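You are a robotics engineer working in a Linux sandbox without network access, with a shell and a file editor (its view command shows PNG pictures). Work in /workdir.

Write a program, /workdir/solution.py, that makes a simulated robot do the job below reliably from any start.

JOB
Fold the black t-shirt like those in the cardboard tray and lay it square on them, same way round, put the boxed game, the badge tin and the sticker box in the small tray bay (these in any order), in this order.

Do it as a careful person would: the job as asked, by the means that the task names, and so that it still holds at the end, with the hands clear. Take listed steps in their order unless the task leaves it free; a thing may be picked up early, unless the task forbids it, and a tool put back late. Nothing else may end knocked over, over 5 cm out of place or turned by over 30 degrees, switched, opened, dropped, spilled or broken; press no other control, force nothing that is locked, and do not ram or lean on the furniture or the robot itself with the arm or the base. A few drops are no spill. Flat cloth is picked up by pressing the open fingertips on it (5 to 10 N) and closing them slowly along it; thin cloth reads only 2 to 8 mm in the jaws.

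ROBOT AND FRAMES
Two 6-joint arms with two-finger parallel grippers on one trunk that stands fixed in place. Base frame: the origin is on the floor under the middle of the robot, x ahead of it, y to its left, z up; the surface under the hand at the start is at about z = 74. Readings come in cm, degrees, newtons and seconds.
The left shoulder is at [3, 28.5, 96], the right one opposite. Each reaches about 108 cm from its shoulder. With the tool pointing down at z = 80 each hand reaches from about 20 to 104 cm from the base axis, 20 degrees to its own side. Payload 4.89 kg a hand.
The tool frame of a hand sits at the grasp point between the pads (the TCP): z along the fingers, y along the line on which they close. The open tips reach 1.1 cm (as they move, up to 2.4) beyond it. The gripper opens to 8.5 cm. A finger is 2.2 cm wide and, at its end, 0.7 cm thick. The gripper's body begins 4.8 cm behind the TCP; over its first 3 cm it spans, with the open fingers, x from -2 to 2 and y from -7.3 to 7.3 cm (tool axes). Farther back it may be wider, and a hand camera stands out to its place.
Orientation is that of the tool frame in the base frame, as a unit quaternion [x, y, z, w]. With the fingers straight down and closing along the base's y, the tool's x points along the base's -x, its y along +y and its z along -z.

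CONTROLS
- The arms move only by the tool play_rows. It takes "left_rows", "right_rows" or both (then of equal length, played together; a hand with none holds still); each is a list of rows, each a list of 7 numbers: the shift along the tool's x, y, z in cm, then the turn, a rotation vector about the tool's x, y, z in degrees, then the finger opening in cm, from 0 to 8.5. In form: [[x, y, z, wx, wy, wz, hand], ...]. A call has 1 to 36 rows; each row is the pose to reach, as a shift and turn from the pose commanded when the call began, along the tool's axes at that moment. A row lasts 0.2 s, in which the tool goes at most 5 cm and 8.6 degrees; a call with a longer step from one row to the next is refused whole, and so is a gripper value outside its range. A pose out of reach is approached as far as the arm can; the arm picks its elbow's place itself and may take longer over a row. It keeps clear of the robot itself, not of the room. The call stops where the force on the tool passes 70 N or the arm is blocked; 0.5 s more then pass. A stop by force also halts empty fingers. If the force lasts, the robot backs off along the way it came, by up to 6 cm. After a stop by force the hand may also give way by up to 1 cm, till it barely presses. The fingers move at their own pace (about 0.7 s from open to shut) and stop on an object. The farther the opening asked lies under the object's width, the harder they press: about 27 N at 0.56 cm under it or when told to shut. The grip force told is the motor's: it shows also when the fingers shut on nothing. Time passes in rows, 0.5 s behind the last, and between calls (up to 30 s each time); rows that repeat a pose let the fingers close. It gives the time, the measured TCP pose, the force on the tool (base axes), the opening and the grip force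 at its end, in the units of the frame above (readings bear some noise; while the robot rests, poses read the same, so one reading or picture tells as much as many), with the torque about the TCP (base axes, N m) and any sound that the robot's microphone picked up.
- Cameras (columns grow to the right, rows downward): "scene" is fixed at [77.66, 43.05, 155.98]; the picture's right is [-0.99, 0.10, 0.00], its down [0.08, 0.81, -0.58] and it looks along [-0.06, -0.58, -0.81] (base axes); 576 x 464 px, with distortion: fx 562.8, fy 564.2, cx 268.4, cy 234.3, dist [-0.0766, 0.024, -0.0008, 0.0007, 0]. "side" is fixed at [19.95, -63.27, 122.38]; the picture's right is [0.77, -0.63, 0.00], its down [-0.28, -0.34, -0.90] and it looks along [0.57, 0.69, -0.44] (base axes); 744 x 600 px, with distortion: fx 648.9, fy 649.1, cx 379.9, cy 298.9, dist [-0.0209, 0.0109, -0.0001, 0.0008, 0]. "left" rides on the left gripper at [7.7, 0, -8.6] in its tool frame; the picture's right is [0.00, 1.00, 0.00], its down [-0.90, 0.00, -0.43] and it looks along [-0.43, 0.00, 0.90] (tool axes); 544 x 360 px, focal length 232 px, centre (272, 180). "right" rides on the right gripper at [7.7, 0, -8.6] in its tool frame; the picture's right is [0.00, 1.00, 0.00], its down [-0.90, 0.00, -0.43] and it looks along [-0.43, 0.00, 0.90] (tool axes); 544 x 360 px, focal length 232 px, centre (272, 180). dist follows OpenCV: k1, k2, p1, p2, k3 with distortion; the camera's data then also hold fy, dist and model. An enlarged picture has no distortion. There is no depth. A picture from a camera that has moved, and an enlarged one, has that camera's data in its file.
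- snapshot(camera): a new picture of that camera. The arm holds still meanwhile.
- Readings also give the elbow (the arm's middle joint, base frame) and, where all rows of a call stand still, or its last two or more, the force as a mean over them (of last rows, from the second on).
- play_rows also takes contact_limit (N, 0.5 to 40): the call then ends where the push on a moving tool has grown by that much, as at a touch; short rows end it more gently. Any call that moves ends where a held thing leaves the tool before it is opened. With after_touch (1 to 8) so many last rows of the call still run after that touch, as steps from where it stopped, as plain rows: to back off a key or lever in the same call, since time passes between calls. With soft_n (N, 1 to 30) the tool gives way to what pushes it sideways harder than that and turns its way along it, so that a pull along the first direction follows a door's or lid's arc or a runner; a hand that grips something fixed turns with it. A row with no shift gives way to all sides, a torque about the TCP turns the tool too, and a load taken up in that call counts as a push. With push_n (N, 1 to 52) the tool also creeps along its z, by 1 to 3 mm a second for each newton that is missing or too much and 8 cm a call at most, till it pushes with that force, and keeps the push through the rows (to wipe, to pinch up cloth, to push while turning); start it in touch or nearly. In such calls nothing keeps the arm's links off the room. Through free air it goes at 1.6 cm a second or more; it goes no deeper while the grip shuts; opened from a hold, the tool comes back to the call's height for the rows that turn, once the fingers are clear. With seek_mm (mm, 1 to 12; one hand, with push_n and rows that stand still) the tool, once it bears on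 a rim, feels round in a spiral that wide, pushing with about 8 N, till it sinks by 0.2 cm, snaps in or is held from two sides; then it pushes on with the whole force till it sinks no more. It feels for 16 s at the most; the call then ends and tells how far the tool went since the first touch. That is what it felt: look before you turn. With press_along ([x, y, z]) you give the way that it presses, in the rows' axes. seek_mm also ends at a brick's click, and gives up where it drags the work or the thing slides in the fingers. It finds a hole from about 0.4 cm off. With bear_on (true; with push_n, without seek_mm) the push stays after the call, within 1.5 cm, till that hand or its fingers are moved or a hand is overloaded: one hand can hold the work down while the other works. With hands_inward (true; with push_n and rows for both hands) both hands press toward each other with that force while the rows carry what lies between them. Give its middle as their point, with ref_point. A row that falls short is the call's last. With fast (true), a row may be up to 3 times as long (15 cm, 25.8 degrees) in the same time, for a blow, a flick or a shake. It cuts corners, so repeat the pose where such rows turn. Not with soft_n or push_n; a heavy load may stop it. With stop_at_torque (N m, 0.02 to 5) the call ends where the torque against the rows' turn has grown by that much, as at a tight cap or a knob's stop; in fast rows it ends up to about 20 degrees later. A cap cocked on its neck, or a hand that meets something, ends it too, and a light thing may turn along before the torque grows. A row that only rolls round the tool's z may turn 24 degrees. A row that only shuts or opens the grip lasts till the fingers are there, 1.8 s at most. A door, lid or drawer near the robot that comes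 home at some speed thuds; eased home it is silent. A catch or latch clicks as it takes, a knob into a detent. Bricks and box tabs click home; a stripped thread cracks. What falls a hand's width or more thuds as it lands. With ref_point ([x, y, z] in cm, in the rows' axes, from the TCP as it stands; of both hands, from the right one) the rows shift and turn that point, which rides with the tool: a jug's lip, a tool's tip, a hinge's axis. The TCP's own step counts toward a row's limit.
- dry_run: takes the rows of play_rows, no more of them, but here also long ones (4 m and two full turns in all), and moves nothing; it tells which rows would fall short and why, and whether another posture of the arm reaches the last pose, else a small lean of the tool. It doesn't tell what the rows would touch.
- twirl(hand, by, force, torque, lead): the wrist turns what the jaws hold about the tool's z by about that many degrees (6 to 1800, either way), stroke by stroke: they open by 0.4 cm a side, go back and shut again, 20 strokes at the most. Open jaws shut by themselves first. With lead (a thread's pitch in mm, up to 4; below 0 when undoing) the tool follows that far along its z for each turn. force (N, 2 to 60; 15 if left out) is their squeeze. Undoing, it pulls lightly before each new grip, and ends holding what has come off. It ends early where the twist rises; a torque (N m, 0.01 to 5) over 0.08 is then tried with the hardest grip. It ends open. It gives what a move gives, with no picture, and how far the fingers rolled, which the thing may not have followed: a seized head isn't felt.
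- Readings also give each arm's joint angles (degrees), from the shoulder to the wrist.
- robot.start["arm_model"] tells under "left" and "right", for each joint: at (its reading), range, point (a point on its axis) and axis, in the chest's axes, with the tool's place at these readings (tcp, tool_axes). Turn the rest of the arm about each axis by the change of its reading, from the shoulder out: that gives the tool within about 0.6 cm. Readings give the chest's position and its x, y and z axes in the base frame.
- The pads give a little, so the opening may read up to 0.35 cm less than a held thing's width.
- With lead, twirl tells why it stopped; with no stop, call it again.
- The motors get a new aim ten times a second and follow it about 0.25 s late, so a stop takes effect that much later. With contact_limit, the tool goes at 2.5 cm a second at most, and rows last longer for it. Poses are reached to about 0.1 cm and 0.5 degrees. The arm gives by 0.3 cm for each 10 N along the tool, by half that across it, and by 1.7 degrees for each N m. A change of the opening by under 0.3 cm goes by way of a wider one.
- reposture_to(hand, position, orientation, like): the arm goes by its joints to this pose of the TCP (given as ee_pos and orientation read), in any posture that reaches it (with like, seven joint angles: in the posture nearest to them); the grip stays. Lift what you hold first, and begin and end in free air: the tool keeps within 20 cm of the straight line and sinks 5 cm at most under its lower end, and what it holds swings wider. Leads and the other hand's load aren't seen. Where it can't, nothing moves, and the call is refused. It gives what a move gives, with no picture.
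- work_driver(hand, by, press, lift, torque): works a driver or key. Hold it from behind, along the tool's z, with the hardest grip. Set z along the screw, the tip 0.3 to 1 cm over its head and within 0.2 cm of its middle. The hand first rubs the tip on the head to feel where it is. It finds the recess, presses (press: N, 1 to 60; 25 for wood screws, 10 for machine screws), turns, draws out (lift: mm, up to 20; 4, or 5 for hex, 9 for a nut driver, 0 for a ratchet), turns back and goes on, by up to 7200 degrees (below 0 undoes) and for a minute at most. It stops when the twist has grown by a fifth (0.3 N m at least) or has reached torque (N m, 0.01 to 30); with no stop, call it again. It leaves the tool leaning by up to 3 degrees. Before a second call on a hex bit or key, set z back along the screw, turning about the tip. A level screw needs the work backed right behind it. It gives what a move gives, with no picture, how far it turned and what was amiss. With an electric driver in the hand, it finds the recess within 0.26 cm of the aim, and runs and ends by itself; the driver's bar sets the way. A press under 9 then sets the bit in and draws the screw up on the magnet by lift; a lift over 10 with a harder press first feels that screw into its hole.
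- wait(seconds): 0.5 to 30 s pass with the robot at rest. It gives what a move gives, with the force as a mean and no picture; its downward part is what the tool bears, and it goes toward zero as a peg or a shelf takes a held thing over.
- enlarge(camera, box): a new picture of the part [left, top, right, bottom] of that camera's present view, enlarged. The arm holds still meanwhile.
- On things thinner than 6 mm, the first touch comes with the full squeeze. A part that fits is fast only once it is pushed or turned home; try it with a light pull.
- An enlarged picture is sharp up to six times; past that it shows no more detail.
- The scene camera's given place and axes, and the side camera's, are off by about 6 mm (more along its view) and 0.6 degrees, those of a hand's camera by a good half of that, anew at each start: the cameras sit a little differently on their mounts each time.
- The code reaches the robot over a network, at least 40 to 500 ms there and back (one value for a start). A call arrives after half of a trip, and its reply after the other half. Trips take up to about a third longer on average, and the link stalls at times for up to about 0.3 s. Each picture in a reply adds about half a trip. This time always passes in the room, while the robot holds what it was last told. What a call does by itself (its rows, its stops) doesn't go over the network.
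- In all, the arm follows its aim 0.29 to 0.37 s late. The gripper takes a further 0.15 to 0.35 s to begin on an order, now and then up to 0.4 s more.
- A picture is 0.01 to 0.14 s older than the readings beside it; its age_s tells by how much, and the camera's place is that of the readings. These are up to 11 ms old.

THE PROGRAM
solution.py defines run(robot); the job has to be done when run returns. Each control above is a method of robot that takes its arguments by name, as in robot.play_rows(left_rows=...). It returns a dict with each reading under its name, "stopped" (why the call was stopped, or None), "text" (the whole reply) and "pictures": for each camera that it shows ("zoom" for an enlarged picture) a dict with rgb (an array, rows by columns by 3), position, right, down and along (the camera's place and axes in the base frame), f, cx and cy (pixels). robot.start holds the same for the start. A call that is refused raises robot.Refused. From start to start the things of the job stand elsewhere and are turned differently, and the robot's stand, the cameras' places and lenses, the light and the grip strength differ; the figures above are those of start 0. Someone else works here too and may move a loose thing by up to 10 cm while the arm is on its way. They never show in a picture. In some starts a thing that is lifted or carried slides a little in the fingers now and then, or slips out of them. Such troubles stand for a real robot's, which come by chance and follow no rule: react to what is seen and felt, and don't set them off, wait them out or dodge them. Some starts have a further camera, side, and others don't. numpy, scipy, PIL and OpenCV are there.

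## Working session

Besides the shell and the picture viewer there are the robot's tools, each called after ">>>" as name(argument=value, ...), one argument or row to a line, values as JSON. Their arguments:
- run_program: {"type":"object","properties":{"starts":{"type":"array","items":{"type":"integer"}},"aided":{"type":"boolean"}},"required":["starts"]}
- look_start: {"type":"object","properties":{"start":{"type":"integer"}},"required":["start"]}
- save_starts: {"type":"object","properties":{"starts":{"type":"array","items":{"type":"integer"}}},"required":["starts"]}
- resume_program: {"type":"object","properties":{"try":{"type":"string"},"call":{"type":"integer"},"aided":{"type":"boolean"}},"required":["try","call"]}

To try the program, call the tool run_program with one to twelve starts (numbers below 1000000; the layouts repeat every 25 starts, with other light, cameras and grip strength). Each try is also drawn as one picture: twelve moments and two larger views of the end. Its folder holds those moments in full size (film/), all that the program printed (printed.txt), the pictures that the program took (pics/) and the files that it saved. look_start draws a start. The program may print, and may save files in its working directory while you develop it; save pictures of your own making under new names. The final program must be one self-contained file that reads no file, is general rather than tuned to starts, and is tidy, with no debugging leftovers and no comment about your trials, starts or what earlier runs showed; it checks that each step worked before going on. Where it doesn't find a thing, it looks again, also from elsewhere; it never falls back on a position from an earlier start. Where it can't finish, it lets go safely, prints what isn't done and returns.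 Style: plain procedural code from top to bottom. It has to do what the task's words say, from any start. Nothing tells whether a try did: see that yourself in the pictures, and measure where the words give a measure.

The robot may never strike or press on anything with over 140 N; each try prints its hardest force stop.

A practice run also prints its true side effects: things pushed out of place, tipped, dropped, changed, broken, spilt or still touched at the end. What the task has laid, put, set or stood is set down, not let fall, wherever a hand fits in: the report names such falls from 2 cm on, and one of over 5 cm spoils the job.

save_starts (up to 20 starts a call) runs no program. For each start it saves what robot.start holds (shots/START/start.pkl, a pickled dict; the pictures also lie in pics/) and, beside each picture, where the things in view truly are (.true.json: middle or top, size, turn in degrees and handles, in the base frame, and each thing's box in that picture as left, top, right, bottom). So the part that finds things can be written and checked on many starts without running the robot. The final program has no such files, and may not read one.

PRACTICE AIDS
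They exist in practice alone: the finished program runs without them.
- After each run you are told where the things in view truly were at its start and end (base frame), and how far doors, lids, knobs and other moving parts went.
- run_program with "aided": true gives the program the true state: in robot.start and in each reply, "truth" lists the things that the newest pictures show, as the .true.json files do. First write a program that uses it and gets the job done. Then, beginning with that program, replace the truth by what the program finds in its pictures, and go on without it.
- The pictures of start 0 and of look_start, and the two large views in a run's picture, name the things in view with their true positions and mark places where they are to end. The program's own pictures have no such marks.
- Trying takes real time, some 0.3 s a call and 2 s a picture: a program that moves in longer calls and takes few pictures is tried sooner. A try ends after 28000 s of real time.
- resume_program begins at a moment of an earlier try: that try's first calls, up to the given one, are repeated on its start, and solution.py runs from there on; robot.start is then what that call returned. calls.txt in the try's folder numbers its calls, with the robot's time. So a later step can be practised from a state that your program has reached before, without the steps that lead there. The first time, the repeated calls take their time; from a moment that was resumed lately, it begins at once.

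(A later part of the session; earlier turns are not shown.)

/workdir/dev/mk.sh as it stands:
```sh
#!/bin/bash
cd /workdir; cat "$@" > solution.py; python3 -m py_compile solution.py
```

```bash
cd /workdir && wc -l dev/*.py && cat dev/b.sh && cat dev/core.py
```

```text
   570 dev/act.py
   543 dev/act_008.py
   236 dev/core.py
    49 dev/dbg.py
    20 dev/e1.py
    26 dev/e2.py
    90 dev/e3.py
   153 dev/e4.py
    47 dev/kin.py
    69 dev/lib0.py
     7 dev/mg.py
    32 dev/mock.py
    21 dev/montage.py
   314 dev/see.py
    65 dev/shirtvis.py
    12 dev/show.py
    30 dev/t1.py
    21 dev/t2.py
    13 dev/t3.py
    64 dev/vis.py
    11 dev/x1.py
     9 dev/x2.py
  2402 total
#!/bin/bash
cd /workdir; dev/mk.sh dev/core.py dev/dbg.py dev/see.py dev/act.py "$@"
import itertools

import cv2
import numpy as np
from scipy import ndimage, optimize
from scipy.spatial.transform import Rotation as Rot

HANDS = ("left", "right")
TABLE = 74.0
state = {}


class Trouble(Exception):
    """A step that cannot be finished."""


# ---------------------------------------------------------------- geometry

def unit(v):
    v = np.asarray(v, float)
    return v / max(np.linalg.norm(v), 1e-9)


def heading(v):
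    return float(np.degrees(np.arctan2(v[1], v[0])))


def towards(angle):
    return np.array([np.cos(np.radians(angle)), np.sin(np.radians(angle))])


def left_of(v):
    return np.array([-v[1], v[0]])


def wrap(angle, period=360.0):
    return (angle + period / 2) % period - period / 2


def at(xy, height):
    """The point that lies this high over a place on the table."""
    return np.array([xy[0], xy[1], TABLE + height])


def placed(points, pose):
    """Points given along and to the left of a pose (x, y, heading), as places on the table."""
    along = towards(pose[2])
    return np.asarray(pose[:2]) + np.asarray(points, float) @ np.array([along, left_of(along)])


def seen_from(places, pose):
    """Places on the table, as points along and to the left of a pose."""
    along = towards(pose[2])
    return (np.asarray(places, float) - pose[:2]) @ np.array([along, left_of(along)]).T


def tilted(lean, lean_to):
    """The turn that makes fingers which point down lean towards the heading lean_to."""
    return Rot.from_rotvec(-np.radians(lean) * np.append(left_of(towards(lean_to)), 0.0))


def tool(yaw=0.0, lean=0.0, lean_to=0.0):
    """Fingers down, turned by yaw and then leaned."""
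    return tilted(lean, lean_to) * Rot.from_euler("z", yaw, degrees=True) * Rot.from_quat([0, 1, 0, 0])


def lean_of(turn):
    return float(np.degrees(np.arccos(np.clip(-turn.apply([0, 0, 1])[2], -1, 1))))


def tip_length(opening):
    """How far the fingertips reach beyond the TCP."""
    return float(np.interp(opening, [0, 2, 3, 4, 5, 6, 7, 8.5], [2.4, 2.36, 2.29, 2.18, 2.03, 1.83, 1.58, 1.1]))


def tip_pose(point, turn, opening):
    """The waypoint (TCP, orientation, opening) that has the middle of the fingertips at the point."""
    return np.asarray(point, float) - turn.apply([0, 0, tip_length(opening)]), turn, opening


def arm_at(hand, place, turn):
    """For a TCP pose: the stretch from shoulder to wrist in cm, and the angle of the last joint."""
    side = 1 if hand == "left" else -1
    along, across = turn.apply([0, 0, 1]), turn.apply([1, 0, 0])
    wrist = place - 24.2 * along - state["base"][hand]
    out = towards(heading(wrist) + side * np.degrees(np.arcsin(min(1.0, 13.4 / np.linalg.norm(wrist[:2])))))
    normal = np.append(left_of(out), 0.0)
    link = unit(np.cross(along, normal))
    joint = wrist - 10.0 * link
    roll = np.degrees(np.arctan2(np.cross(across, link) @ along, -across @ link))
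    return float(np.hypot(joint[:2] @ out, joint[2])), float(roll)


def reaches(hand, place, turn):
    stretch, roll = arm_at(hand, place, turn)
    return stretch < 79.5 and abs(roll) < 168


def outward(hand, point):
    """The heading from an arm's base to a point."""
    return heading(np.asarray(point)[:2] - state["base"][hand][:2])


def reaching_tool(hand, point, yaw, least=0):
    """The tool at this yaw, leaned away from the arm's base just enough for its tips to reach the point."""
    for lean in range(least, 66, 3):
        turn = tool(yaw, lean, outward(hand, point))
        if arm_at(hand, *tip_pose(point, turn, 0)[:2])[0] < 78.5:
            break
    return turn


# ---------------------------------------------------------------- moving

def note(reply):
    if "left_ee_pos" in reply:
        state["now"] = reply
    dbg_note(reply)  #DBG
    return reply


def place_of(hand):
    return np.array(state["now"][hand + "_ee_pos"], float)


def turn_of(hand):
    return Rot.from_quat(state["now"][hand + "_orientation"])


def width_of(hand):
    return state["now"][hand + "_width"]


def tips_of(hand):
    return place_of(hand) + turn_of(hand).apply([0, 0, tip_length(width_of(hand))])


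def here(hand, shift=(0, 0, 0), opening=None):
    """The waypoint where the hand is now, shifted along the base axes."""
    return place_of(hand) + shift, turn_of(hand), state["grip"][hand] if opening is None else opening


def drawn_back(hand, height):
    """The shift that raises a hand by so much; a leaning one also goes back along its lean."""
    return height * np.append(-turn_of(hand).apply([0, 0, 1])[:2], 1)


def lean_and_yaw(hand, place, turn):
    """An orientation as a tilt vector and a yaw; the yaw is counted the way round that the wrist can go."""
    along = turn.apply([0, 0, 1])
    tilt = unit(np.cross([0, 0, -1], along)) * np.arccos(np.clip(-along[2], -1, 1))
    yaw = heading((Rot.from_rotvec(-tilt) * turn).apply([-1, 0, 0]))
    rough = outward(hand, place) - arm_at(hand, place, turn)[1]
    return np.append(tilt, np.radians(rough + wrap(yaw - rough)))


def move(robot, routes, step=4.6, swing=7.8, **options):
    """Takes each hand of routes through its waypoints, the hands in step; gives why it stopped, or None."""
    poses = {hand: [] for hand in routes}
    last = {hand: here(hand) for hand in routes}
    for leg in zip(*routes.values()):
        goal = dict(zip(routes, leg))
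        angles = {hand: (lean_and_yaw(hand, *last[hand][:2]), lean_and_yaw(hand, *goal[hand][:2])) for hand in routes}
        count = 1
        for hand, (first, second) in angles.items():
            count = max(count, np.linalg.norm(goal[hand][0] - last[hand][0]) / step,
                        1.1 * np.degrees(np.linalg.norm(second - first)) / swing)
        count = int(np.ceil(count))
        for hand, (first, second) in angles.items():
            for part in np.arange(1, count + 1) / count:
                mix = first + part * (second - first)
                poses[hand].append((last[hand][0] + part * (goal[hand][0] - last[hand][0]),
                                    Rot.from_rotvec(mix[:3]) * tool(np.degrees(mix[3])), goal[hand][2]))
        last = goal
    for begin in range(0, max(map(len, poses.values())), 36):
        rows = {}
        for hand in routes:
            back = turn_of(hand).inv()
            rows[hand + "_rows"] = [
                [*map(float, back.apply(place - place_of(hand))),
                 *map(float, (back * turn).as_rotvec(degrees=True)), float(opening)]
                for place, turn, opening in poses[hand][begin:begin + 36]]
            state["grip"][hand] = rows[hand + "_rows"][-1][6]
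        stopped = note(robot.play_rows(**rows, **options))["stopped"]
        dbg_move(rows, options, {h: poses[h][begin:begin + 36][-1] for h in routes})  #DBG
        if stopped:
            return stopped
    return None


def travel(robot, routes):
    """A brisk move of empty hands through free air."""
    return move(robot, routes, step=9.0, swing=18.0, fast=True)


def arrived(hand, waypoint, within=1.5):
    return np.linalg.norm(place_of(hand) - waypoint[0]) < within \
        and np.degrees((turn_of(hand).inv() * waypoint[1]).magnitude()) < 4 * within


def go_to(robot, goals):
    """Takes empty hands up clear of the things on the table, and then to their goals."""
    routes = {hand: [here(hand, drawn_back(hand, max(0, TABLE + 14 - tips_of(hand)[2]))), goal]
              for hand, goal in goals.items() if not arrived(hand, goal) or state["grip"][hand] != goal[2]}
    if routes:
        travel(robot, routes)


def holds(hand):
    return state["grip"][hand] == 0 and width_of(hand) > 0.07


def carry(robot, routes, step=3.5):
    """A move with something in the jaws, which has to be there still at its end."""
    stopped = move(robot, routes, step)
    if not all(holds(hand) for hand in routes):
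        raise Trouble("it slipped out of the fingers")
    if stopped or not all(arrived(hand, route[-1], 4.0) for hand, route in routes.items()):
        raise Trouble("the arm did not get there")


def let_go(robot, aways, opening):
    """Opens the jaws, draws each hand aside by its shift and lifts it."""
    move(robot, {hand: [here(hand, (0, 0, 0), opening), here(hand, (0, 0, 0.1), opening),
                        here(hand, (*away, 0.2), opening), here(hand, (*away, 3), opening),
                        here(hand, drawn_back(hand, 4.5) + (*away, 3), opening)] for hand, away in aways.items()})


def set_up(robot):
    state.clear()
    note(robot.start)
    chest = np.array(robot.start["chest position"], float)
    state["base"] = {hand: chest + robot.start["arm_model"][hand]["point"][0] for hand in HANDS}
    state["grip"] = {hand: 8.5 for hand in HANDS}
    state["white"] = {hand: white_of(robot.start["pictures"][hand]) for hand in HANDS}
```

```bash
cd /workdir && cat dev/act.py
```

```text
# ---------------------------------------------------------------- looking round

def on_mat(along, across):
    """The place so far beyond the mat's near edge and to the left of its middle line."""
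    low, high = state["mat"]
    return np.array([low[0] + along, (low[1] + high[1]) / 2 + across])


def parked(hand):
    return tip_pose(at(on_mat(22, 66 if hand == "left" else -2), 36), tool(0), 8.5)


def look_with(robot, hand, target, height, slant):
    go_to(robot, {other: camera_pose(target, height, slant) if other == hand else parked(other) for other in HANDS})
    return view(robot, hand)


def find_mat(robot):
    pictures = [dict(robot.start["pictures"]["right"], white=state["white"]["right"])]
    for shift in (5, -15, 25):
        go_to(robot, {"right": camera_pose(state["base"]["right"][:2] + (42, shift), 72, 7)})
        pictures.append(view(robot, "right"))
        mats = [mat_in(picture)[0] for picture in pictures]
        if mats[-1] is not None:
            cells = GRID[largest_patch(np.any([mat for mat in mats if mat is not None], axis=0))]
            state["mat"] = np.percentile(cells, [0.4, 99.6], axis=0)
            log('mat', state["mat"])  #DBG
            if np.ptp(state["mat"], axis=0).min() > 50:
                return
    raise Trouble("the mat was not found")


def look_at_tray(robot):
    target = state["tray"][:2] if "tray" in state else on_mat(24, 41)
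    for shift in ((-2, 0), (-2, 12), (-9, -8), (5, 5)):
        picture = look_with(robot, "left", target + shift, 62, 6)
        tray = find_tray(picture)
        if tray is not None:
            state["tray"] = tray
            return picture
    raise Trouble("the tray was not found")


def look_at_stack(robot):
    for hand, along in (("right", -6), ("left", -6), ("left", -2)):
        target = placed((along, 0), state["tray"])
        if hand == "right":
            target[1] = min(target[1], state["base"]["right"][1] + 54)
        stack = find_stack(look_with(robot, hand, target, 43, 6), state["tray"])
        if stack is not None:
            return stack
        look_at_tray(robot)
    raise Trouble("the folded shirts were not found")


def look_at_shirt(robot):
    for across in (0, 12, -12):
        picture = look_with(robot, "right", on_mat(23, across), 72, 8)
        shirt = shirt_in(picture)
        dbg_shirt()  #DBG
        if shirt is not None:
            return picture, shirt
    raise Trouble("the t-shirt was not found")


# ---------------------------------------------------------------- handling cloth

def pinching_tool(hand, spot, yaw, least=0):
    """The tool at this yaw, leaned just enough to reach over the spot; both fingertips stay level."""
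    lean_to = yaw if towards(yaw) @ towards(outward(hand, spot)) > 0 else yaw + 180
    for lean in range(least, 34, 3):
        turn = tool(yaw, lean, lean_to)
        if arm_at(hand, *tip_pose(at(spot, 6), turn, 4)[:2])[0] < 79.5:
            break
    return turn


def pinch(robot, grips, opening, hover=9.0, level=0.0):
    """Pinches up cloth. Each grip is (spot, orientation, inward): the outer finger sweeps inward to the spot."""
    def over(height):
        return {hand: tip_pose(at(spot - 0.46 * opening * np.array(inward), level + height), turn, opening)
                for hand, (spot, turn, inward) in grips.items()}

    go_to(robot, over(hover))
    stopped = move(robot, {hand: [goal] for hand, goal in over(1.0).items()}, 3.0)
    if stopped or not all(arrived(hand, goal) for hand, goal in over(1.0).items()):
        raise Trouble("the hands did not get down to the cloth")
    closing = [(0.8, 0.01), (0.6, 0.1), (0.4, 0.2), (0, 0.3), (0, 0.45), (0, 0.46)]
    move(robot, {hand: [here(hand)] * 4 + [here(hand, (*(np.multiply(inward, opening * shift) + 0.015 * row), 0),
                                                opening * part) for row, (part, shift) in enumerate(closing, 1)]
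                 for hand, (_, _, inward) in grips.items()}, push_n=6)
    weak = [hand for hand in grips if state["now"][hand + "_finger_force"] < 14]
    if weak:
        move(robot, {hand: [here(hand, (0.03, 0, 0), max(0.32, width_of(hand) - 0.1)),
                            here(hand, (0.06, 0, 0), max(0.32, width_of(hand) - 0.1)),
                            here(hand, (0.03, 0, 0.1), 0), here(hand, (0, 0, 0.2), 0)] for hand in weak})
    if all(holds(hand) for hand in grips):
        return True
    let_go(robot, {hand: (0, 0) for hand in grips}, opening)
    return False


def put_cloth_down(robot):
    """Lowers cloth that is still held on to the mat, and lets go of it."""
    holding = [hand for hand in HANDS if holds(hand)]
    go_to(robot, {hand: parked(hand) for hand in HANDS if hand not in holding})
    if not holding:
        return
    middle = np.mean([tips_of(hand) for hand in holding], axis=0)
    if middle[2] > TABLE + 5:
        stops = [at(on_mat(14, 6), middle[2] - TABLE), at(on_mat(32, 6), 4)]
        move(robot, {hand: [here(hand, stop - middle) for stop in stops] for hand in holding}, 3.0)
    let_go(robot, {hand: (0, 0) for hand in holding}, 4.0)


# ---------------------------------------------------------------- laying the shirt flat

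def room_on_mat(picture, shirt):
    """A map of the distance to anything that stands on the mat; its edge and the low tray count as farther off."""
    low, high = state["mat"]
    free = shrunk(grown(mat_in(picture)[0] | grown(shirt, 1.5), 1.0), 1.0)
    tall = grown(shrunk(plan_view(picture, 0.4)[1] > 0.4, 0.25), 4.5)
    inside = ((GRID > low + 1) & (GRID < high - 1)).all(axis=2) \
        & ~rectangle(state["tray"], TRAY_LENGTH + 2, TRAY_WIDTH + 2)
    things = tall | inside & ~free | (GRID[..., 0] > high[0])
    return np.minimum(-depth_map(things), depth_map(inside) + 4)


def crowding(room, first, second, wanted):
    """The square of what a line lacks of the room wanted round it."""
    return max(0.0, wanted - sample(room, np.linspace(first, second, 25)).min()) ** 2


def far_corners(shirt, skip):
    """Two corners of the heap that lie far apart, a little inside its edge; skip passes over the farthest pairs."""
    hull = cv2.convexHull(outline(shirt).astype(np.float32))[:, 0].astype(float)
    pairs = []
    for a, b in sorted(((a, b) for a in hull for b in hull if (b - a) @ towards(105) > 0),
                       key=lambda pair: -np.linalg.norm(pair[1] - pair[0])):
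        if not pairs or np.linalg.norm(b - a) > 19 and all(np.linalg.norm([a - c, b - d]) > 9 for c, d in pairs):
            pairs.append((a, b))
    a, b = pairs[skip % len(pairs)]
    return {"left": b - 1.5 * unit(b - a), "right": a + 1.5 * unit(b - a)}


def spread_out(robot, spots, room):
    """Lifts the shirt by two spots, draws them apart and lays it down sideways."""
    line = min((np.array([on_mat(0, 0)[0] * 0.4 + 42.6 - back, on_mat(0, 19 - aside)[1]])
                for back in range(3) for aside in range(7)),
               key=lambda p: crowding(room, p - (12, 1), p + (17, -1), 7) - 0.3 * p.sum() + max(0, -27 - p[1]) ** 2)
    angle = wrap(heading(spots["left"] - spots["right"]) - 105) + 105
    turns = {"left": pinching_tool("left", spots["left"], angle - 180), "right": tool(min(angle, 140))}
    log('spread', spots, line, angle)  #DBG
    if not pinch(robot, {hand: (spots[hand], turns[hand], (0, 0)) for hand in HANDS}, 4.0, hover=14):
        return

    def hold(along, across, height, *angles):
        return tip_pose(at(line + (along, across), height), tool(*angles), 0)

    carry(robot, {"left": [here("left", (0, 0, 15)), hold(-14, 0, 40, -35, 35, -80)],
                  "right": [here("right", (0, 0, 15)), hold(14, 0, 40, 150, 25, 0)]}, 4.6)
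    move(robot, {"left": [here("left", (-8, 0, 0))], "right": [hold(23, 0, 40, 150, 42, 0)]}, 0.5, contact_limit=2.5)
    if not all(holds(hand) for hand in HANDS):
        raise Trouble("it slipped out of the fingers")
    half = min(np.linalg.norm(tips_of("left") - tips_of("right")) / 2 - 0.5, 22)
    carry(robot, {"left": [hold(-half, 0, 29, -35, 35, -80), hold(-half, -20, 11, -35, 55, -90),
                           hold(2 - half, -31, 1.5, -10, 55, -90)],
                  "right": [hold(half, 0, 29, 150, 42, 0), hold(half, -20, 11, 140, 38, 0),
                            hold(half - 2, -31, 1.5, 135, 35, -20)]})
    let_go(robot, {hand: (0, 0) for hand in HANDS}, 2.5)


def place_for_shirt(room):
    """The collar's place, headed towards the hem, that keeps the flat shirt clear of things and within reach."""
    def cost(pose):
        hem, shoulders, sleeves = placed([[(SHIRT_LENGTH, -SHIRT_HALF), (SHIRT_LENGTH, SHIRT_HALF)],
                                          [(8, -19), (8, 21)], [(17, -19), (17, 20)]], pose)
        stretch = np.linalg.norm(placed((41, 7), pose) - state["base"]["left"][:2])
        return (crowding(room, *hem, 7) + crowding(room, *shoulders, 6) + crowding(room, *sleeves, 6)
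                + 0.1 * max(0, stretch - 90) ** 2 + 0.02 * max(0, 26 - pose[0]) ** 3
                + 0.02 * np.sum((pose - np.append(on_mat(2, 1), 0)) ** 2))

    return min((np.append(on_mat(along, across), angle)
                for along in range(-2, 7) for across in range(-7, 7) for angle in (0, 3, 6, 9)), key=cost)


def lay_by_hem(robot, spots, room, face_up):
    """Lifts the shirt by the corners of its hem and draws it out flat, the collar towards the robot."""
    axis = place_for_shirt(room)
    span = spots["left"] - spots["right"]
    swing = wrap(90 + axis[2] - heading(span))
    yaw = axis[2] + (90 if swing > 30 else -90)
    log('lay', spots, axis, swing)  #DBG
    if not pinch(robot, {hand: (spots[hand], pinching_tool(hand, spots[hand], yaw - swing), (0, 0))
                         for hand in HANDS}, 4.0, hover=10):
        return
    half = np.linalg.norm(span) / 2 + 0.25
    midway = np.array([42.0, axis[1] + 6 + 0.3 * axis[2], axis[2]])
    first = np.append((2 * midway[:2] + spots["left"] + spots["right"]) / 4, axis[2] - swing / 2)
    lifts, lays = {}, {}
    for hand, side in zip(HANDS, (1, -1)):
        point = at(placed((0, side * half), first), 16)
        leans = [(10, -70), (25, -110), (15, -70)] if hand == "left" else [(15, 200), (42, 205), (20, 200)]
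        top = tool(yaw, *leans[1])
        lifts[hand] = [tip_pose(point, reaching_tool(hand, point, yaw - swing / 2), 0),
                       tip_pose(at(placed((0, side * half), midway), 32), tool(yaw, *leans[0]), 0)] \
            + [tip_pose(at(placed((0, side * half), axis), 48), top, 0)] * 4
        low = reaching_tool(hand, at(placed((43, side * half), axis), 5), yaw)
        lays[hand] = [tip_pose(at(placed((along, side * half), axis), height), turn, 0) for along, height, turn in
                      ((0, 40, top), (20, 21, tool(yaw, *leans[2])), (38, 5, low), (42.8, 0.9, low))]
    carry(robot, lifts, 4.6)
    carry(robot, lays)
    let_go(robot, {hand: (2.0 if face_up else 1.0) * towards(axis[2]) for hand in HANDS}, 3.0)


def flat_shape(shirt, hem, slack):
    """For a shirt that lies flat: the middle of its collar, headed towards the hem, and its length."""
    neck, miss = fit_edge(depth_map(shirt), SHOULDER_EDGE, np.append(placed((SHIRT_LENGTH, 0), hem), hem[2]))
    axis, length = np.append(neck[:2], heading(hem[:2] - neck[:2])), np.linalg.norm(hem[:2] - neck[:2])
    narrowest = min(edge_at(shirt, axis, along, side) for along in range(8, 40, 3) for side in (1, -1))
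    log('flat', axis, length, miss, narrowest, area_of(shirt), wrap(neck[2] - hem[2]))  #DBG
    flat = miss < 0.5 + 0.25 * slack and abs(length - SHIRT_LENGTH) < 1.8 + slack and -8 < axis[2] < 17 \
        and narrowest > 13.5 - slack and abs(wrap(neck[2] - hem[2])) < 7 + 3 * slack
    return (axis, length) if flat else None


def lay_flat(robot):
    """Works on the shirt till it lies flat on its front, the collar towards the robot."""
    spreads = lays = 0
    for _ in range(10):
        picture, shirt = look_at_shirt(robot)
        room, hem = room_on_mat(picture, shirt), find_hem(shirt)
        spots = far_corners(shirt, spreads // 2)
        if hem is not None:
            face_up = lies_face_up(picture, shirt, hem)
            shape = None if face_up else flat_shape(shirt, hem, max(0, lays - 1))
            if shape:
                return shirt, *shape
            corners = dict(zip(HANDS, placed([(0.2, 14.2), (0.2, -14.2)], hem)[::1 if face_up else -1]))
            if lays < 3 and abs(wrap(90 - heading(corners["left"] - corners["right"]))) < 118:
                lay_by_hem(robot, corners, room, face_up)
                lays += 1
                continue
            edge = outline(shrunk(shirt, 1.0))
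            across = seen_from(edge, hem)[:, 1]
            spots = dict(zip(HANDS, sorted(edge[[across.argmin(), across.argmax()]], key=lambda p: -p @ towards(105))))
        spread_out(robot, spots, room)
        spreads, lays = spreads + 1, 0
    raise Trouble("it would not lie flat")


# ---------------------------------------------------------------- folding

FOLD_LINE, FOLDED_LENGTH = 8.8, 22.7


def fold_over(robot, shirt, axis, side, along):
    """Turns the shirt's edge at this place over the fold line on its side."""
    inward = -side * left_of(towards(axis[2]))
    edge = min(edge_at(shirt, axis, along + shift, side) for shift in (-0.8, 0.8))
    radius = edge - 1.9 - FOLD_LINE
    log('fold', side, along, edge, radius)  #DBG
    turn = tool(axis[2], np.interp(axis[0] + along, [30, 42], [22, 0]), axis[2] + 180)
    if not pinch(robot, {"right": (placed((along, side * (edge - 1.9)), axis), turn, inward)}, 3.5):
        return
    arc = [towards(angle) * (radius, 0.7 * radius) + (0, 0.3 + angle / 200) for angle in (45, 90, 135, 180)]
    carry(robot, {"right": [tip_pose(at(placed((along, side * (FOLD_LINE + out)), axis), height), turn, 0)
                            for out, height in arc]}, 2.5)
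    let_go(robot, {"right": 1.5 * inward}, 2.5)


def fold_sides(robot, shirt, axis, length):
    """Folds both sides on to the back: first by the sleeve, then wherever cloth still stands out."""
    places = np.arange(4.0, length - 1.5)
    for side in (-1, 1):
        along = 11.5
        for _ in range(4):
            fold_over(robot, shirt, axis, side, along)
            shirt = look_at_shirt(robot)[1]
            edges = np.array([edge_at(shirt, axis, place, side) for place in places])
            log('edges', edges[::4])  #DBG
            if edges.max() < FOLD_LINE + 2.8:
                break
            along = places[edges.argmax()]
        if edges.max() > FOLD_LINE + 4 or edges.min() < FOLD_LINE - 3:
            raise Trouble("a side would not stay folded")
    return shirt


def pinch_far_end(robot, shirt, pose, depth, tilt=0.0):
    """Pinches up both corners of the shirt's far end; gives the spots held, as seen from the pose, or None."""
    spots, grips = {}, {}
    for hand, side in zip(HANDS, (1, -1)):
        end = edge_at(shirt, pose + (0, 0, 90), 6.5 * side, -1)
        edge = edge_at(shirt, pose, end - 3.5, side)
        corner = placed((end - depth, side * (edge - 2)), pose)
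        yaw = pose[2] - side * (90 if lean_of(pinching_tool(hand, corner, pose[2] - 90 * side)) < 7 else 62)
        turn = pinching_tool(hand, corner, yaw, 3)
        deep = depth + lean_of(turn) / 30
        spots[hand] = np.array([end - deep, side * max(6.6, edge - 1.9 - lean_of(turn) / 40)])
        grips[hand] = (placed(spots[hand], pose), tilted(tilt, pose[2] + 180) * turn, towards(yaw - 90 * side))
        log('far end', hand, end, edge, spots[hand], lean_of(turn))  #DBG
    return spots if pinch(robot, grips, depth + 2.2, hover=7) else None


def fold_in_half(robot, shirt, axis):
    """Takes the hem over to the shoulders."""
    for depth in (2.5, 3.2, 3.9):
        spots = pinch_far_end(robot, shirt, axis, depth)
        if spots:
            break
        shirt = look_at_shirt(robot)[1]
    else:
        raise Trouble("the hem could not be picked up")
    cramped = float(np.interp(axis[0], [24, 36], [1.0, 0.2]))
    routes = {hand: [] for hand in HANDS}
    for hand, side, lean, lean_to in zip(HANDS, (1, -1), (30, 32), (200, 170)):
        (begin, across), first = spots[hand], turn_of(hand)
        end = 2 * FOLDED_LENGTH + 1.2 - begin
        change = (tool(axis[2] - 90 * side, cramped * lean, axis[2] + lean_to) * first.inv()).as_rotvec()
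        for part, height in ((0.12, 6.5), (0.33, 12), (0.55, 14), (0.82, 9), (1.0, 2.0)):
            point = at(placed((begin + part * (end - begin), across), axis), height)
            routes[hand].append(tip_pose(point, Rot.from_rotvec(part * change) * first, 0))
    carry(robot, routes, 3.0)
    let_go(robot, {hand: -VAR(5, 2.5, 1.5) * towards(axis[2]) for hand in HANDS}, 3.0)


def lay_on_stack(robot, angle):
    """Lifts the folded shirt by its fold and lays it on the others collar first, which turns its front up."""
    stack = look_at_stack(robot)
    for depth in (VAR(6, 2.0, 2.7), 3.0, 3.4):
        shirt = look_at_shirt(robot)[1]
        pose, length, width = box_of(shirt, np.append(GRID[shirt].mean(axis=0), angle))
        log('packet', pose, length, width, area_of(shirt))  #DBG
        if not (19 < length < 27 and 15.5 < width < 23):
            raise Trouble("the fold did not come out square")
        spots = pinch_far_end(robot, shirt, pose, depth, VAR(7, 0, 8))
        if spots:
            break
    else:
        raise Trouble("the folded shirt could not be picked up")
    hang = length / 2 + np.mean([spot[0] for spot in spots.values()])

    def route(where, flip, steps):
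        routes = {hand: [] for hand in HANDS}
        for (hand, side), (ahead, height, lean) in itertools.product(zip(HANDS, (1, -1)), steps):
            point = at(placed(spots[hand] * (flip, 1) + (ahead, 0), where), height)
            turn = tilted(lean, where[2]) * reaching_tool(hand, point, where[2] - 90 * side, 3)
            routes[hand].append(tip_pose(point, turn, 0))
        return routes

    lift = route(pose, 1, [(0, 6, 0), (-2, hang + 9, 0)])
    over = route(stack, -1, [(hang + 2, hang + 9, 0)] * 4)
    carry(robot, {hand: lift[hand] + over[hand] for hand in HANDS})
    dbg_snap(robot, 'hang')  #DBG
    lean = VAR(8, 0, 20)
    carry(robot, route(stack, -1, [(hang + 2, STACK_HEIGHT + hang + 1, 0), (hang - 1, STACK_HEIGHT + hang - 4, 0),
                                   (11, STACK_HEIGHT + 11, lean / 2), (4, STACK_HEIGHT + 5, lean),
                                   (0, STACK_HEIGHT + 1.3, lean)]), 2.5)
    let_go(robot, {hand: -VAR(9, 1.5, 0.5) * towards(stack[2]) for hand in HANDS}, 3.5)
    picture = look_with(robot, "left", stack[:2], 43, 6)
    log('end', stack, *box_of(stack_in(picture, state["tray"], 5.0), stack)); dbg_snap(robot, 'end')  #DBG


def fold_shirt(robot):
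    for attempt in range(3):
        try:
            shirt, axis, length = lay_flat(robot)
            fold_in_half(robot, fold_sides(robot, shirt, axis, length), axis)
            lay_on_stack(robot, axis[2])
            return
        except Trouble as trouble:
            log('TROUBLE', trouble)  #DBG
            put_cloth_down(robot)
            if state["now"]["t"] > 110: return  #DBG


# ---------------------------------------------------------------- filling the small bay

def look_at_things(robot):
    """Finds the small things; gives for each its pose and its size as it stands or lies."""
    things = {}
    for along, across in ((26, 0), (26, 18), (26, -18), (20, 8), (32, -8)):
        target = placed((along, across), state["tray"])
        picture = look_with(robot, "left" if target[1] > 0 else "right", target, 44, 20)
        for name in SIZES:
            found = name not in things and find_thing(name, picture, placed((24, 0), state["tray"]), 40)
            if found:
                things[name] = found
        if len(things) == len(SIZES):
            break
    return things


def look_down_on(robot, target):
    """A picture from straight above the target, in which nothing near it is hidden."""
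    hand = "left" if target[1] > 0 else "right"
    yaw = outward(hand, target) + (-125 if hand == "left" else 125)
    turn = tool(yaw, -10.6, yaw)
    goal = (at(target, 35) - turn.apply(CAMERA_ON_TOOL), turn, 8.5)
    go_to(robot, {other: goal if other == hand else parked(other) for other in HANDS})
    return view(robot, hand)


def in_bay(name, pose, size):
    corners = seen_from(corners_of(name, size, pose)[:, :2], state["tray"]) - (BAY_MIDDLE, 0)
    return bool((np.abs(corners) < (BAY_LENGTH / 2 + 0.6, BAY_WIDTH / 2 + 0.6)).all())


def room_round(name, things, picture):
    """Maps of the distance from a place near this thing to any other thing, and to those that may be tall."""
    maps = np.nan_to_num(plan_view(picture, 2.5))
    eye, height = picture["position"][:2], picture["position"][2] - TABLE

    def at_level(mask, level):
        return sample(mask.astype(np.float32), eye + (GRID - eye) * (height - level) / (height - 2.5)) > 0.5

    edges = np.sqrt(np.sum(np.square(np.gradient(maps, CELL, axis=(1, 2))), axis=(0, 1))) > 0.22
    edges &= shrunk(maps[2] != 0, 0.75) & at_level((np.abs(GRID - state["mat"][1]) > 1.3).all(axis=2), 0)
    for place, extent in things.values():
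        for level in np.linspace(0, extent[2], 4):
            edges &= ~at_level(rectangle(place, extent[0] + 1.6, extent[1] + 1.6), level)
    tall = edges & ~rectangle(state["tray"], TRAY_LENGTH + 4, TRAY_WIDTH + 4)
    tall = sample(tall.astype(np.float32), eye + (GRID - eye) * (height - 2.5) / (height - 8)) > 0.5
    for other, (place, extent) in things.items():
        if other != name:
            edges |= rectangle(place, *extent[:2])
            tall |= rectangle(place, *extent[:2]) & (extent[2] > 4)
    i, j = ((eye - MAP_FROM) / CELL).astype(int)  #DBG
    dbg_save('room', np.dstack([edges, tall, np.clip(maps[2] + 1.5, 0, 2) / 2])[i - 60:i + 60, j - 60:j + 60] * 255.0)  #DBG
    return -depth_map(edges), -depth_map(tall)


def gripping_tool(yaw, lean):
    return tool(yaw, lean, yaw)


def strain(hand, waypoint):
    """A cost that rises steeply as a waypoint nears the ends of the arm's reach and of its wrist's travel."""
    stretch, roll = arm_at(hand, *waypoint[:2])
    return 3 * max(0, stretch - 79) ** 2 + 0.005 * abs(roll) + max(0, abs(roll) - 155) ** 2


def plan_transfer(name, things, rooms, failed):
    """The best way to take a thing to a free part of the bay: (hand, yaw, lean, width, slot, yaw there)."""
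    pose, size = things[name]
    taken = [thing[0][:2] for other, thing in things.items() if other != name and in_bay(other, *thing)]
    slots = placed([(BAY_MIDDLE, across) for across in (7.5, -7.5, 0)[:3 if taken else 2]], state["tray"])
    if name == "badge tin":
        ways = [(yaw, size[0]) for yaw in range(0, 360, 20)]
    else:
        ways = [(pose[2] + 90 * k, size[1 - k % 2]) for k in range(4) if size[1 - k % 2] < 6]
    plans = []
    for hand, (yaw, width), lean in itertools.product(HANDS, ways, (0, 10, -10, 20, -20, -32)):
        grip = np.append(pose[:2], yaw)
        fingers = placed([(x, y * (width / 2 + 1.7)) for x in (-1, 1) for y in (-1, 1)], grip)
        body = placed([(x, y) for x in (-1.5, 1.5) for y in (-7, -4.5, 4.5, 7)] + [(-9, -2), (-9, 2)], grip)
        cost = np.sum(np.maximum(0, 1.5 - sample(rooms[0], fingers)) ** 2) * (size[2] < 6) \
            + np.sum(np.maximum(0, 2.0 - sample(rooms[1], fingers)) ** 2) \
            + np.sum(np.maximum(0, 2.5 - sample(rooms[1], body)) ** 2) * (0.5 if size[2] < 6 else 0.0) \
            + 0.1 * abs(lean) + 0.5 * width + 6 * sum(abs(wrap(yaw - bad, 180)) < 30 for bad in failed) \
            + strain(hand, tip_pose(at(pose, size[2] + 5), gripping_tool(yaw, lean), width))
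        for slot, there in itertools.product(slots, state["tray"][2] + np.array([90, -90])):
            blocked = sum(50 * max(0, 6.3 - np.linalg.norm(slot - place))
                          + 3 * (np.linalg.norm(slot - 7.7 * towards(there) - place) < 5) for place in taken)
            plans.append((cost + blocked + 0.02 * np.linalg.norm(slot - pose[:2])
                          + strain(hand, tip_pose(at(slot, 12), gripping_tool(there, lean), width)),
                          (hand, yaw, lean, width, slot, there)))
    log('plan', name, min(plans, key=lambda plan: plan[0])[0], *min(plans, key=lambda plan: plan[0])[1])  #DBG
    return min(plans, key=lambda plan: plan[0])[1]


def load_on(robot, hand):
    return -note(robot.wait(seconds=1.0))[hand + "_ft_force"][2]


def lower(robot, hand):
    """Lowers what the hand holds till it stands; gives the height of the fingertips."""
    move(robot, {hand: [here(hand, (0, 0, min(0, TABLE + 0.6 - tips_of(hand)[2])))]}, 0.3, contact_limit=2.5)
    return tips_of(hand)[2] - TABLE


def release(robot, hand):
    let_go(robot, {hand: (0, 0)}, min(8.5, width_of(hand) + 1.8))


def pick_up(robot, name, pose, size, hand, yaw, lean, width):
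    """Grips a thing and raises it a little; tells whether the hand holds it, and it alone."""
    hover = tip_pose(at(pose, max(10, size[2] + 4)), gripping_tool(yaw, lean), 8.5)
    go_to(robot, {other: hover if other == hand else parked(other) for other in HANDS})
    found = find_thing(name, wide_view(robot, hand), pose[:2], 14)
    if not found or np.linalg.norm(found[0][:2] - pose[:2]) > 2.0:
        return False
    spot, height, opening = found[0][:2], max(1.0, size[2] - 2.8), min(8.5, width + 2.2)
    turn = gripping_tool(yaw + wrap(found[0][2] - pose[2], 180) * (name != "badge tin"), lean)
    move(robot, {hand: [tip_pose(at(spot, height) - turn.apply([0, 0, 9.5 - height]), turn, opening)] * 2}, 3.0)
    if not move(robot, {hand: [(*tip_pose(at(spot, height), turn, width)[:2], opening)]}, 0.5, contact_limit=4):
        empty = load_on(robot, hand)
        move(robot, {hand: [here(hand, opening=width + 0.6), here(hand, opening=0), here(hand, opening=0)]})
        if abs(width_of(hand) - width) < 0.7:
            move(robot, {hand: [here(hand, (0, 0, 1.5))]}, 1.0)
            load = load_on(robot, hand) - empty
            log('load', name, load, empty)  #DBG
            if load < 2.0 and holds(hand):
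                return True
            lower(robot, hand)
    let_go(robot, {hand: (0, 0)}, opening)
    return False


def put_in_bay(robot, name, things, failed):
    """One go at taking a thing to the bay; it gives up early if the thing is not where it was seen."""
    picture = look_down_on(robot, things[name][0][:2])
    found = find_thing(name, picture, things[name][0][:2], 4)
    if not found:
        return
    pose, size = things[name] = found
    rooms = room_round(name, things, picture)
    hand, yaw, lean, width, slot, there = plan_transfer(name, things, rooms, failed)
    failed.append(yaw)
    if not pick_up(robot, name, pose, size, hand, yaw, lean, width):
        return
    height = tips_of(hand)[2] - TABLE
    clearance = sample(rooms[1], np.linspace(pose[:2], slot, 30))
    lift = 3.0 if clearance.min() > min(6.5, clearance[0] - 0.3, clearance[-1] - 0.3) else 8.3
    raised = here(hand, (0, 0, lift))
    over, near = ((*tip_pose(at(slot, height + up), gripping_tool(there, lean), width)[:2], 0) for up in (lift, 2.5))
    try:
        carry(robot, {hand: [raised, raised, over, over, near]}, 2.5)
        if lower(robot, hand) > size[2] + BAY_FLOOR:
            carry(robot, {hand: [over, raised]}, 2.5)
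            lower(robot, hand)
    except Trouble:
        if holds(hand):
            lower(robot, hand)
    release(robot, hand)


def fill_bay(robot):
    """Puts the small things in the bay one by one; gives the names of those that are not there in the end."""
    tried = {name: [] for name in SIZES}
    goes = {name: 0 for name in SIZES}
    while True:
        things = look_at_things(robot)
        missing = [name for name in SIZES if name not in things or not in_bay(name, *things[name])]
        waiting = [name for name in missing if name in things and goes[name] < 6]
        if not waiting:
            return missing
        name = min(waiting, key=lambda name: goes[name] // 2)
        goes[name] += 1
        put_in_bay(robot, name, things, tried[name])


# ---------------------------------------------------------------- the job

def run(robot):
    set_up(robot)
    try:
        find_mat(robot)
        look_at_tray(robot)
        fold_shirt(robot)
        look_at_tray(robot)
        missing = fill_bay(robot)
        if missing:
            print("Not done: not in the small bay:", ", ".join(missing))
    except Trouble as trouble:
        print("Not done: the t-shirt is not on the others and the small things are not in the bay:", trouble)
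    go_to(robot, {hand: here(hand, (0, 0, max(0, TABLE + 25 - tips_of(hand)[2])), 8.5) for hand in HANDS})
```

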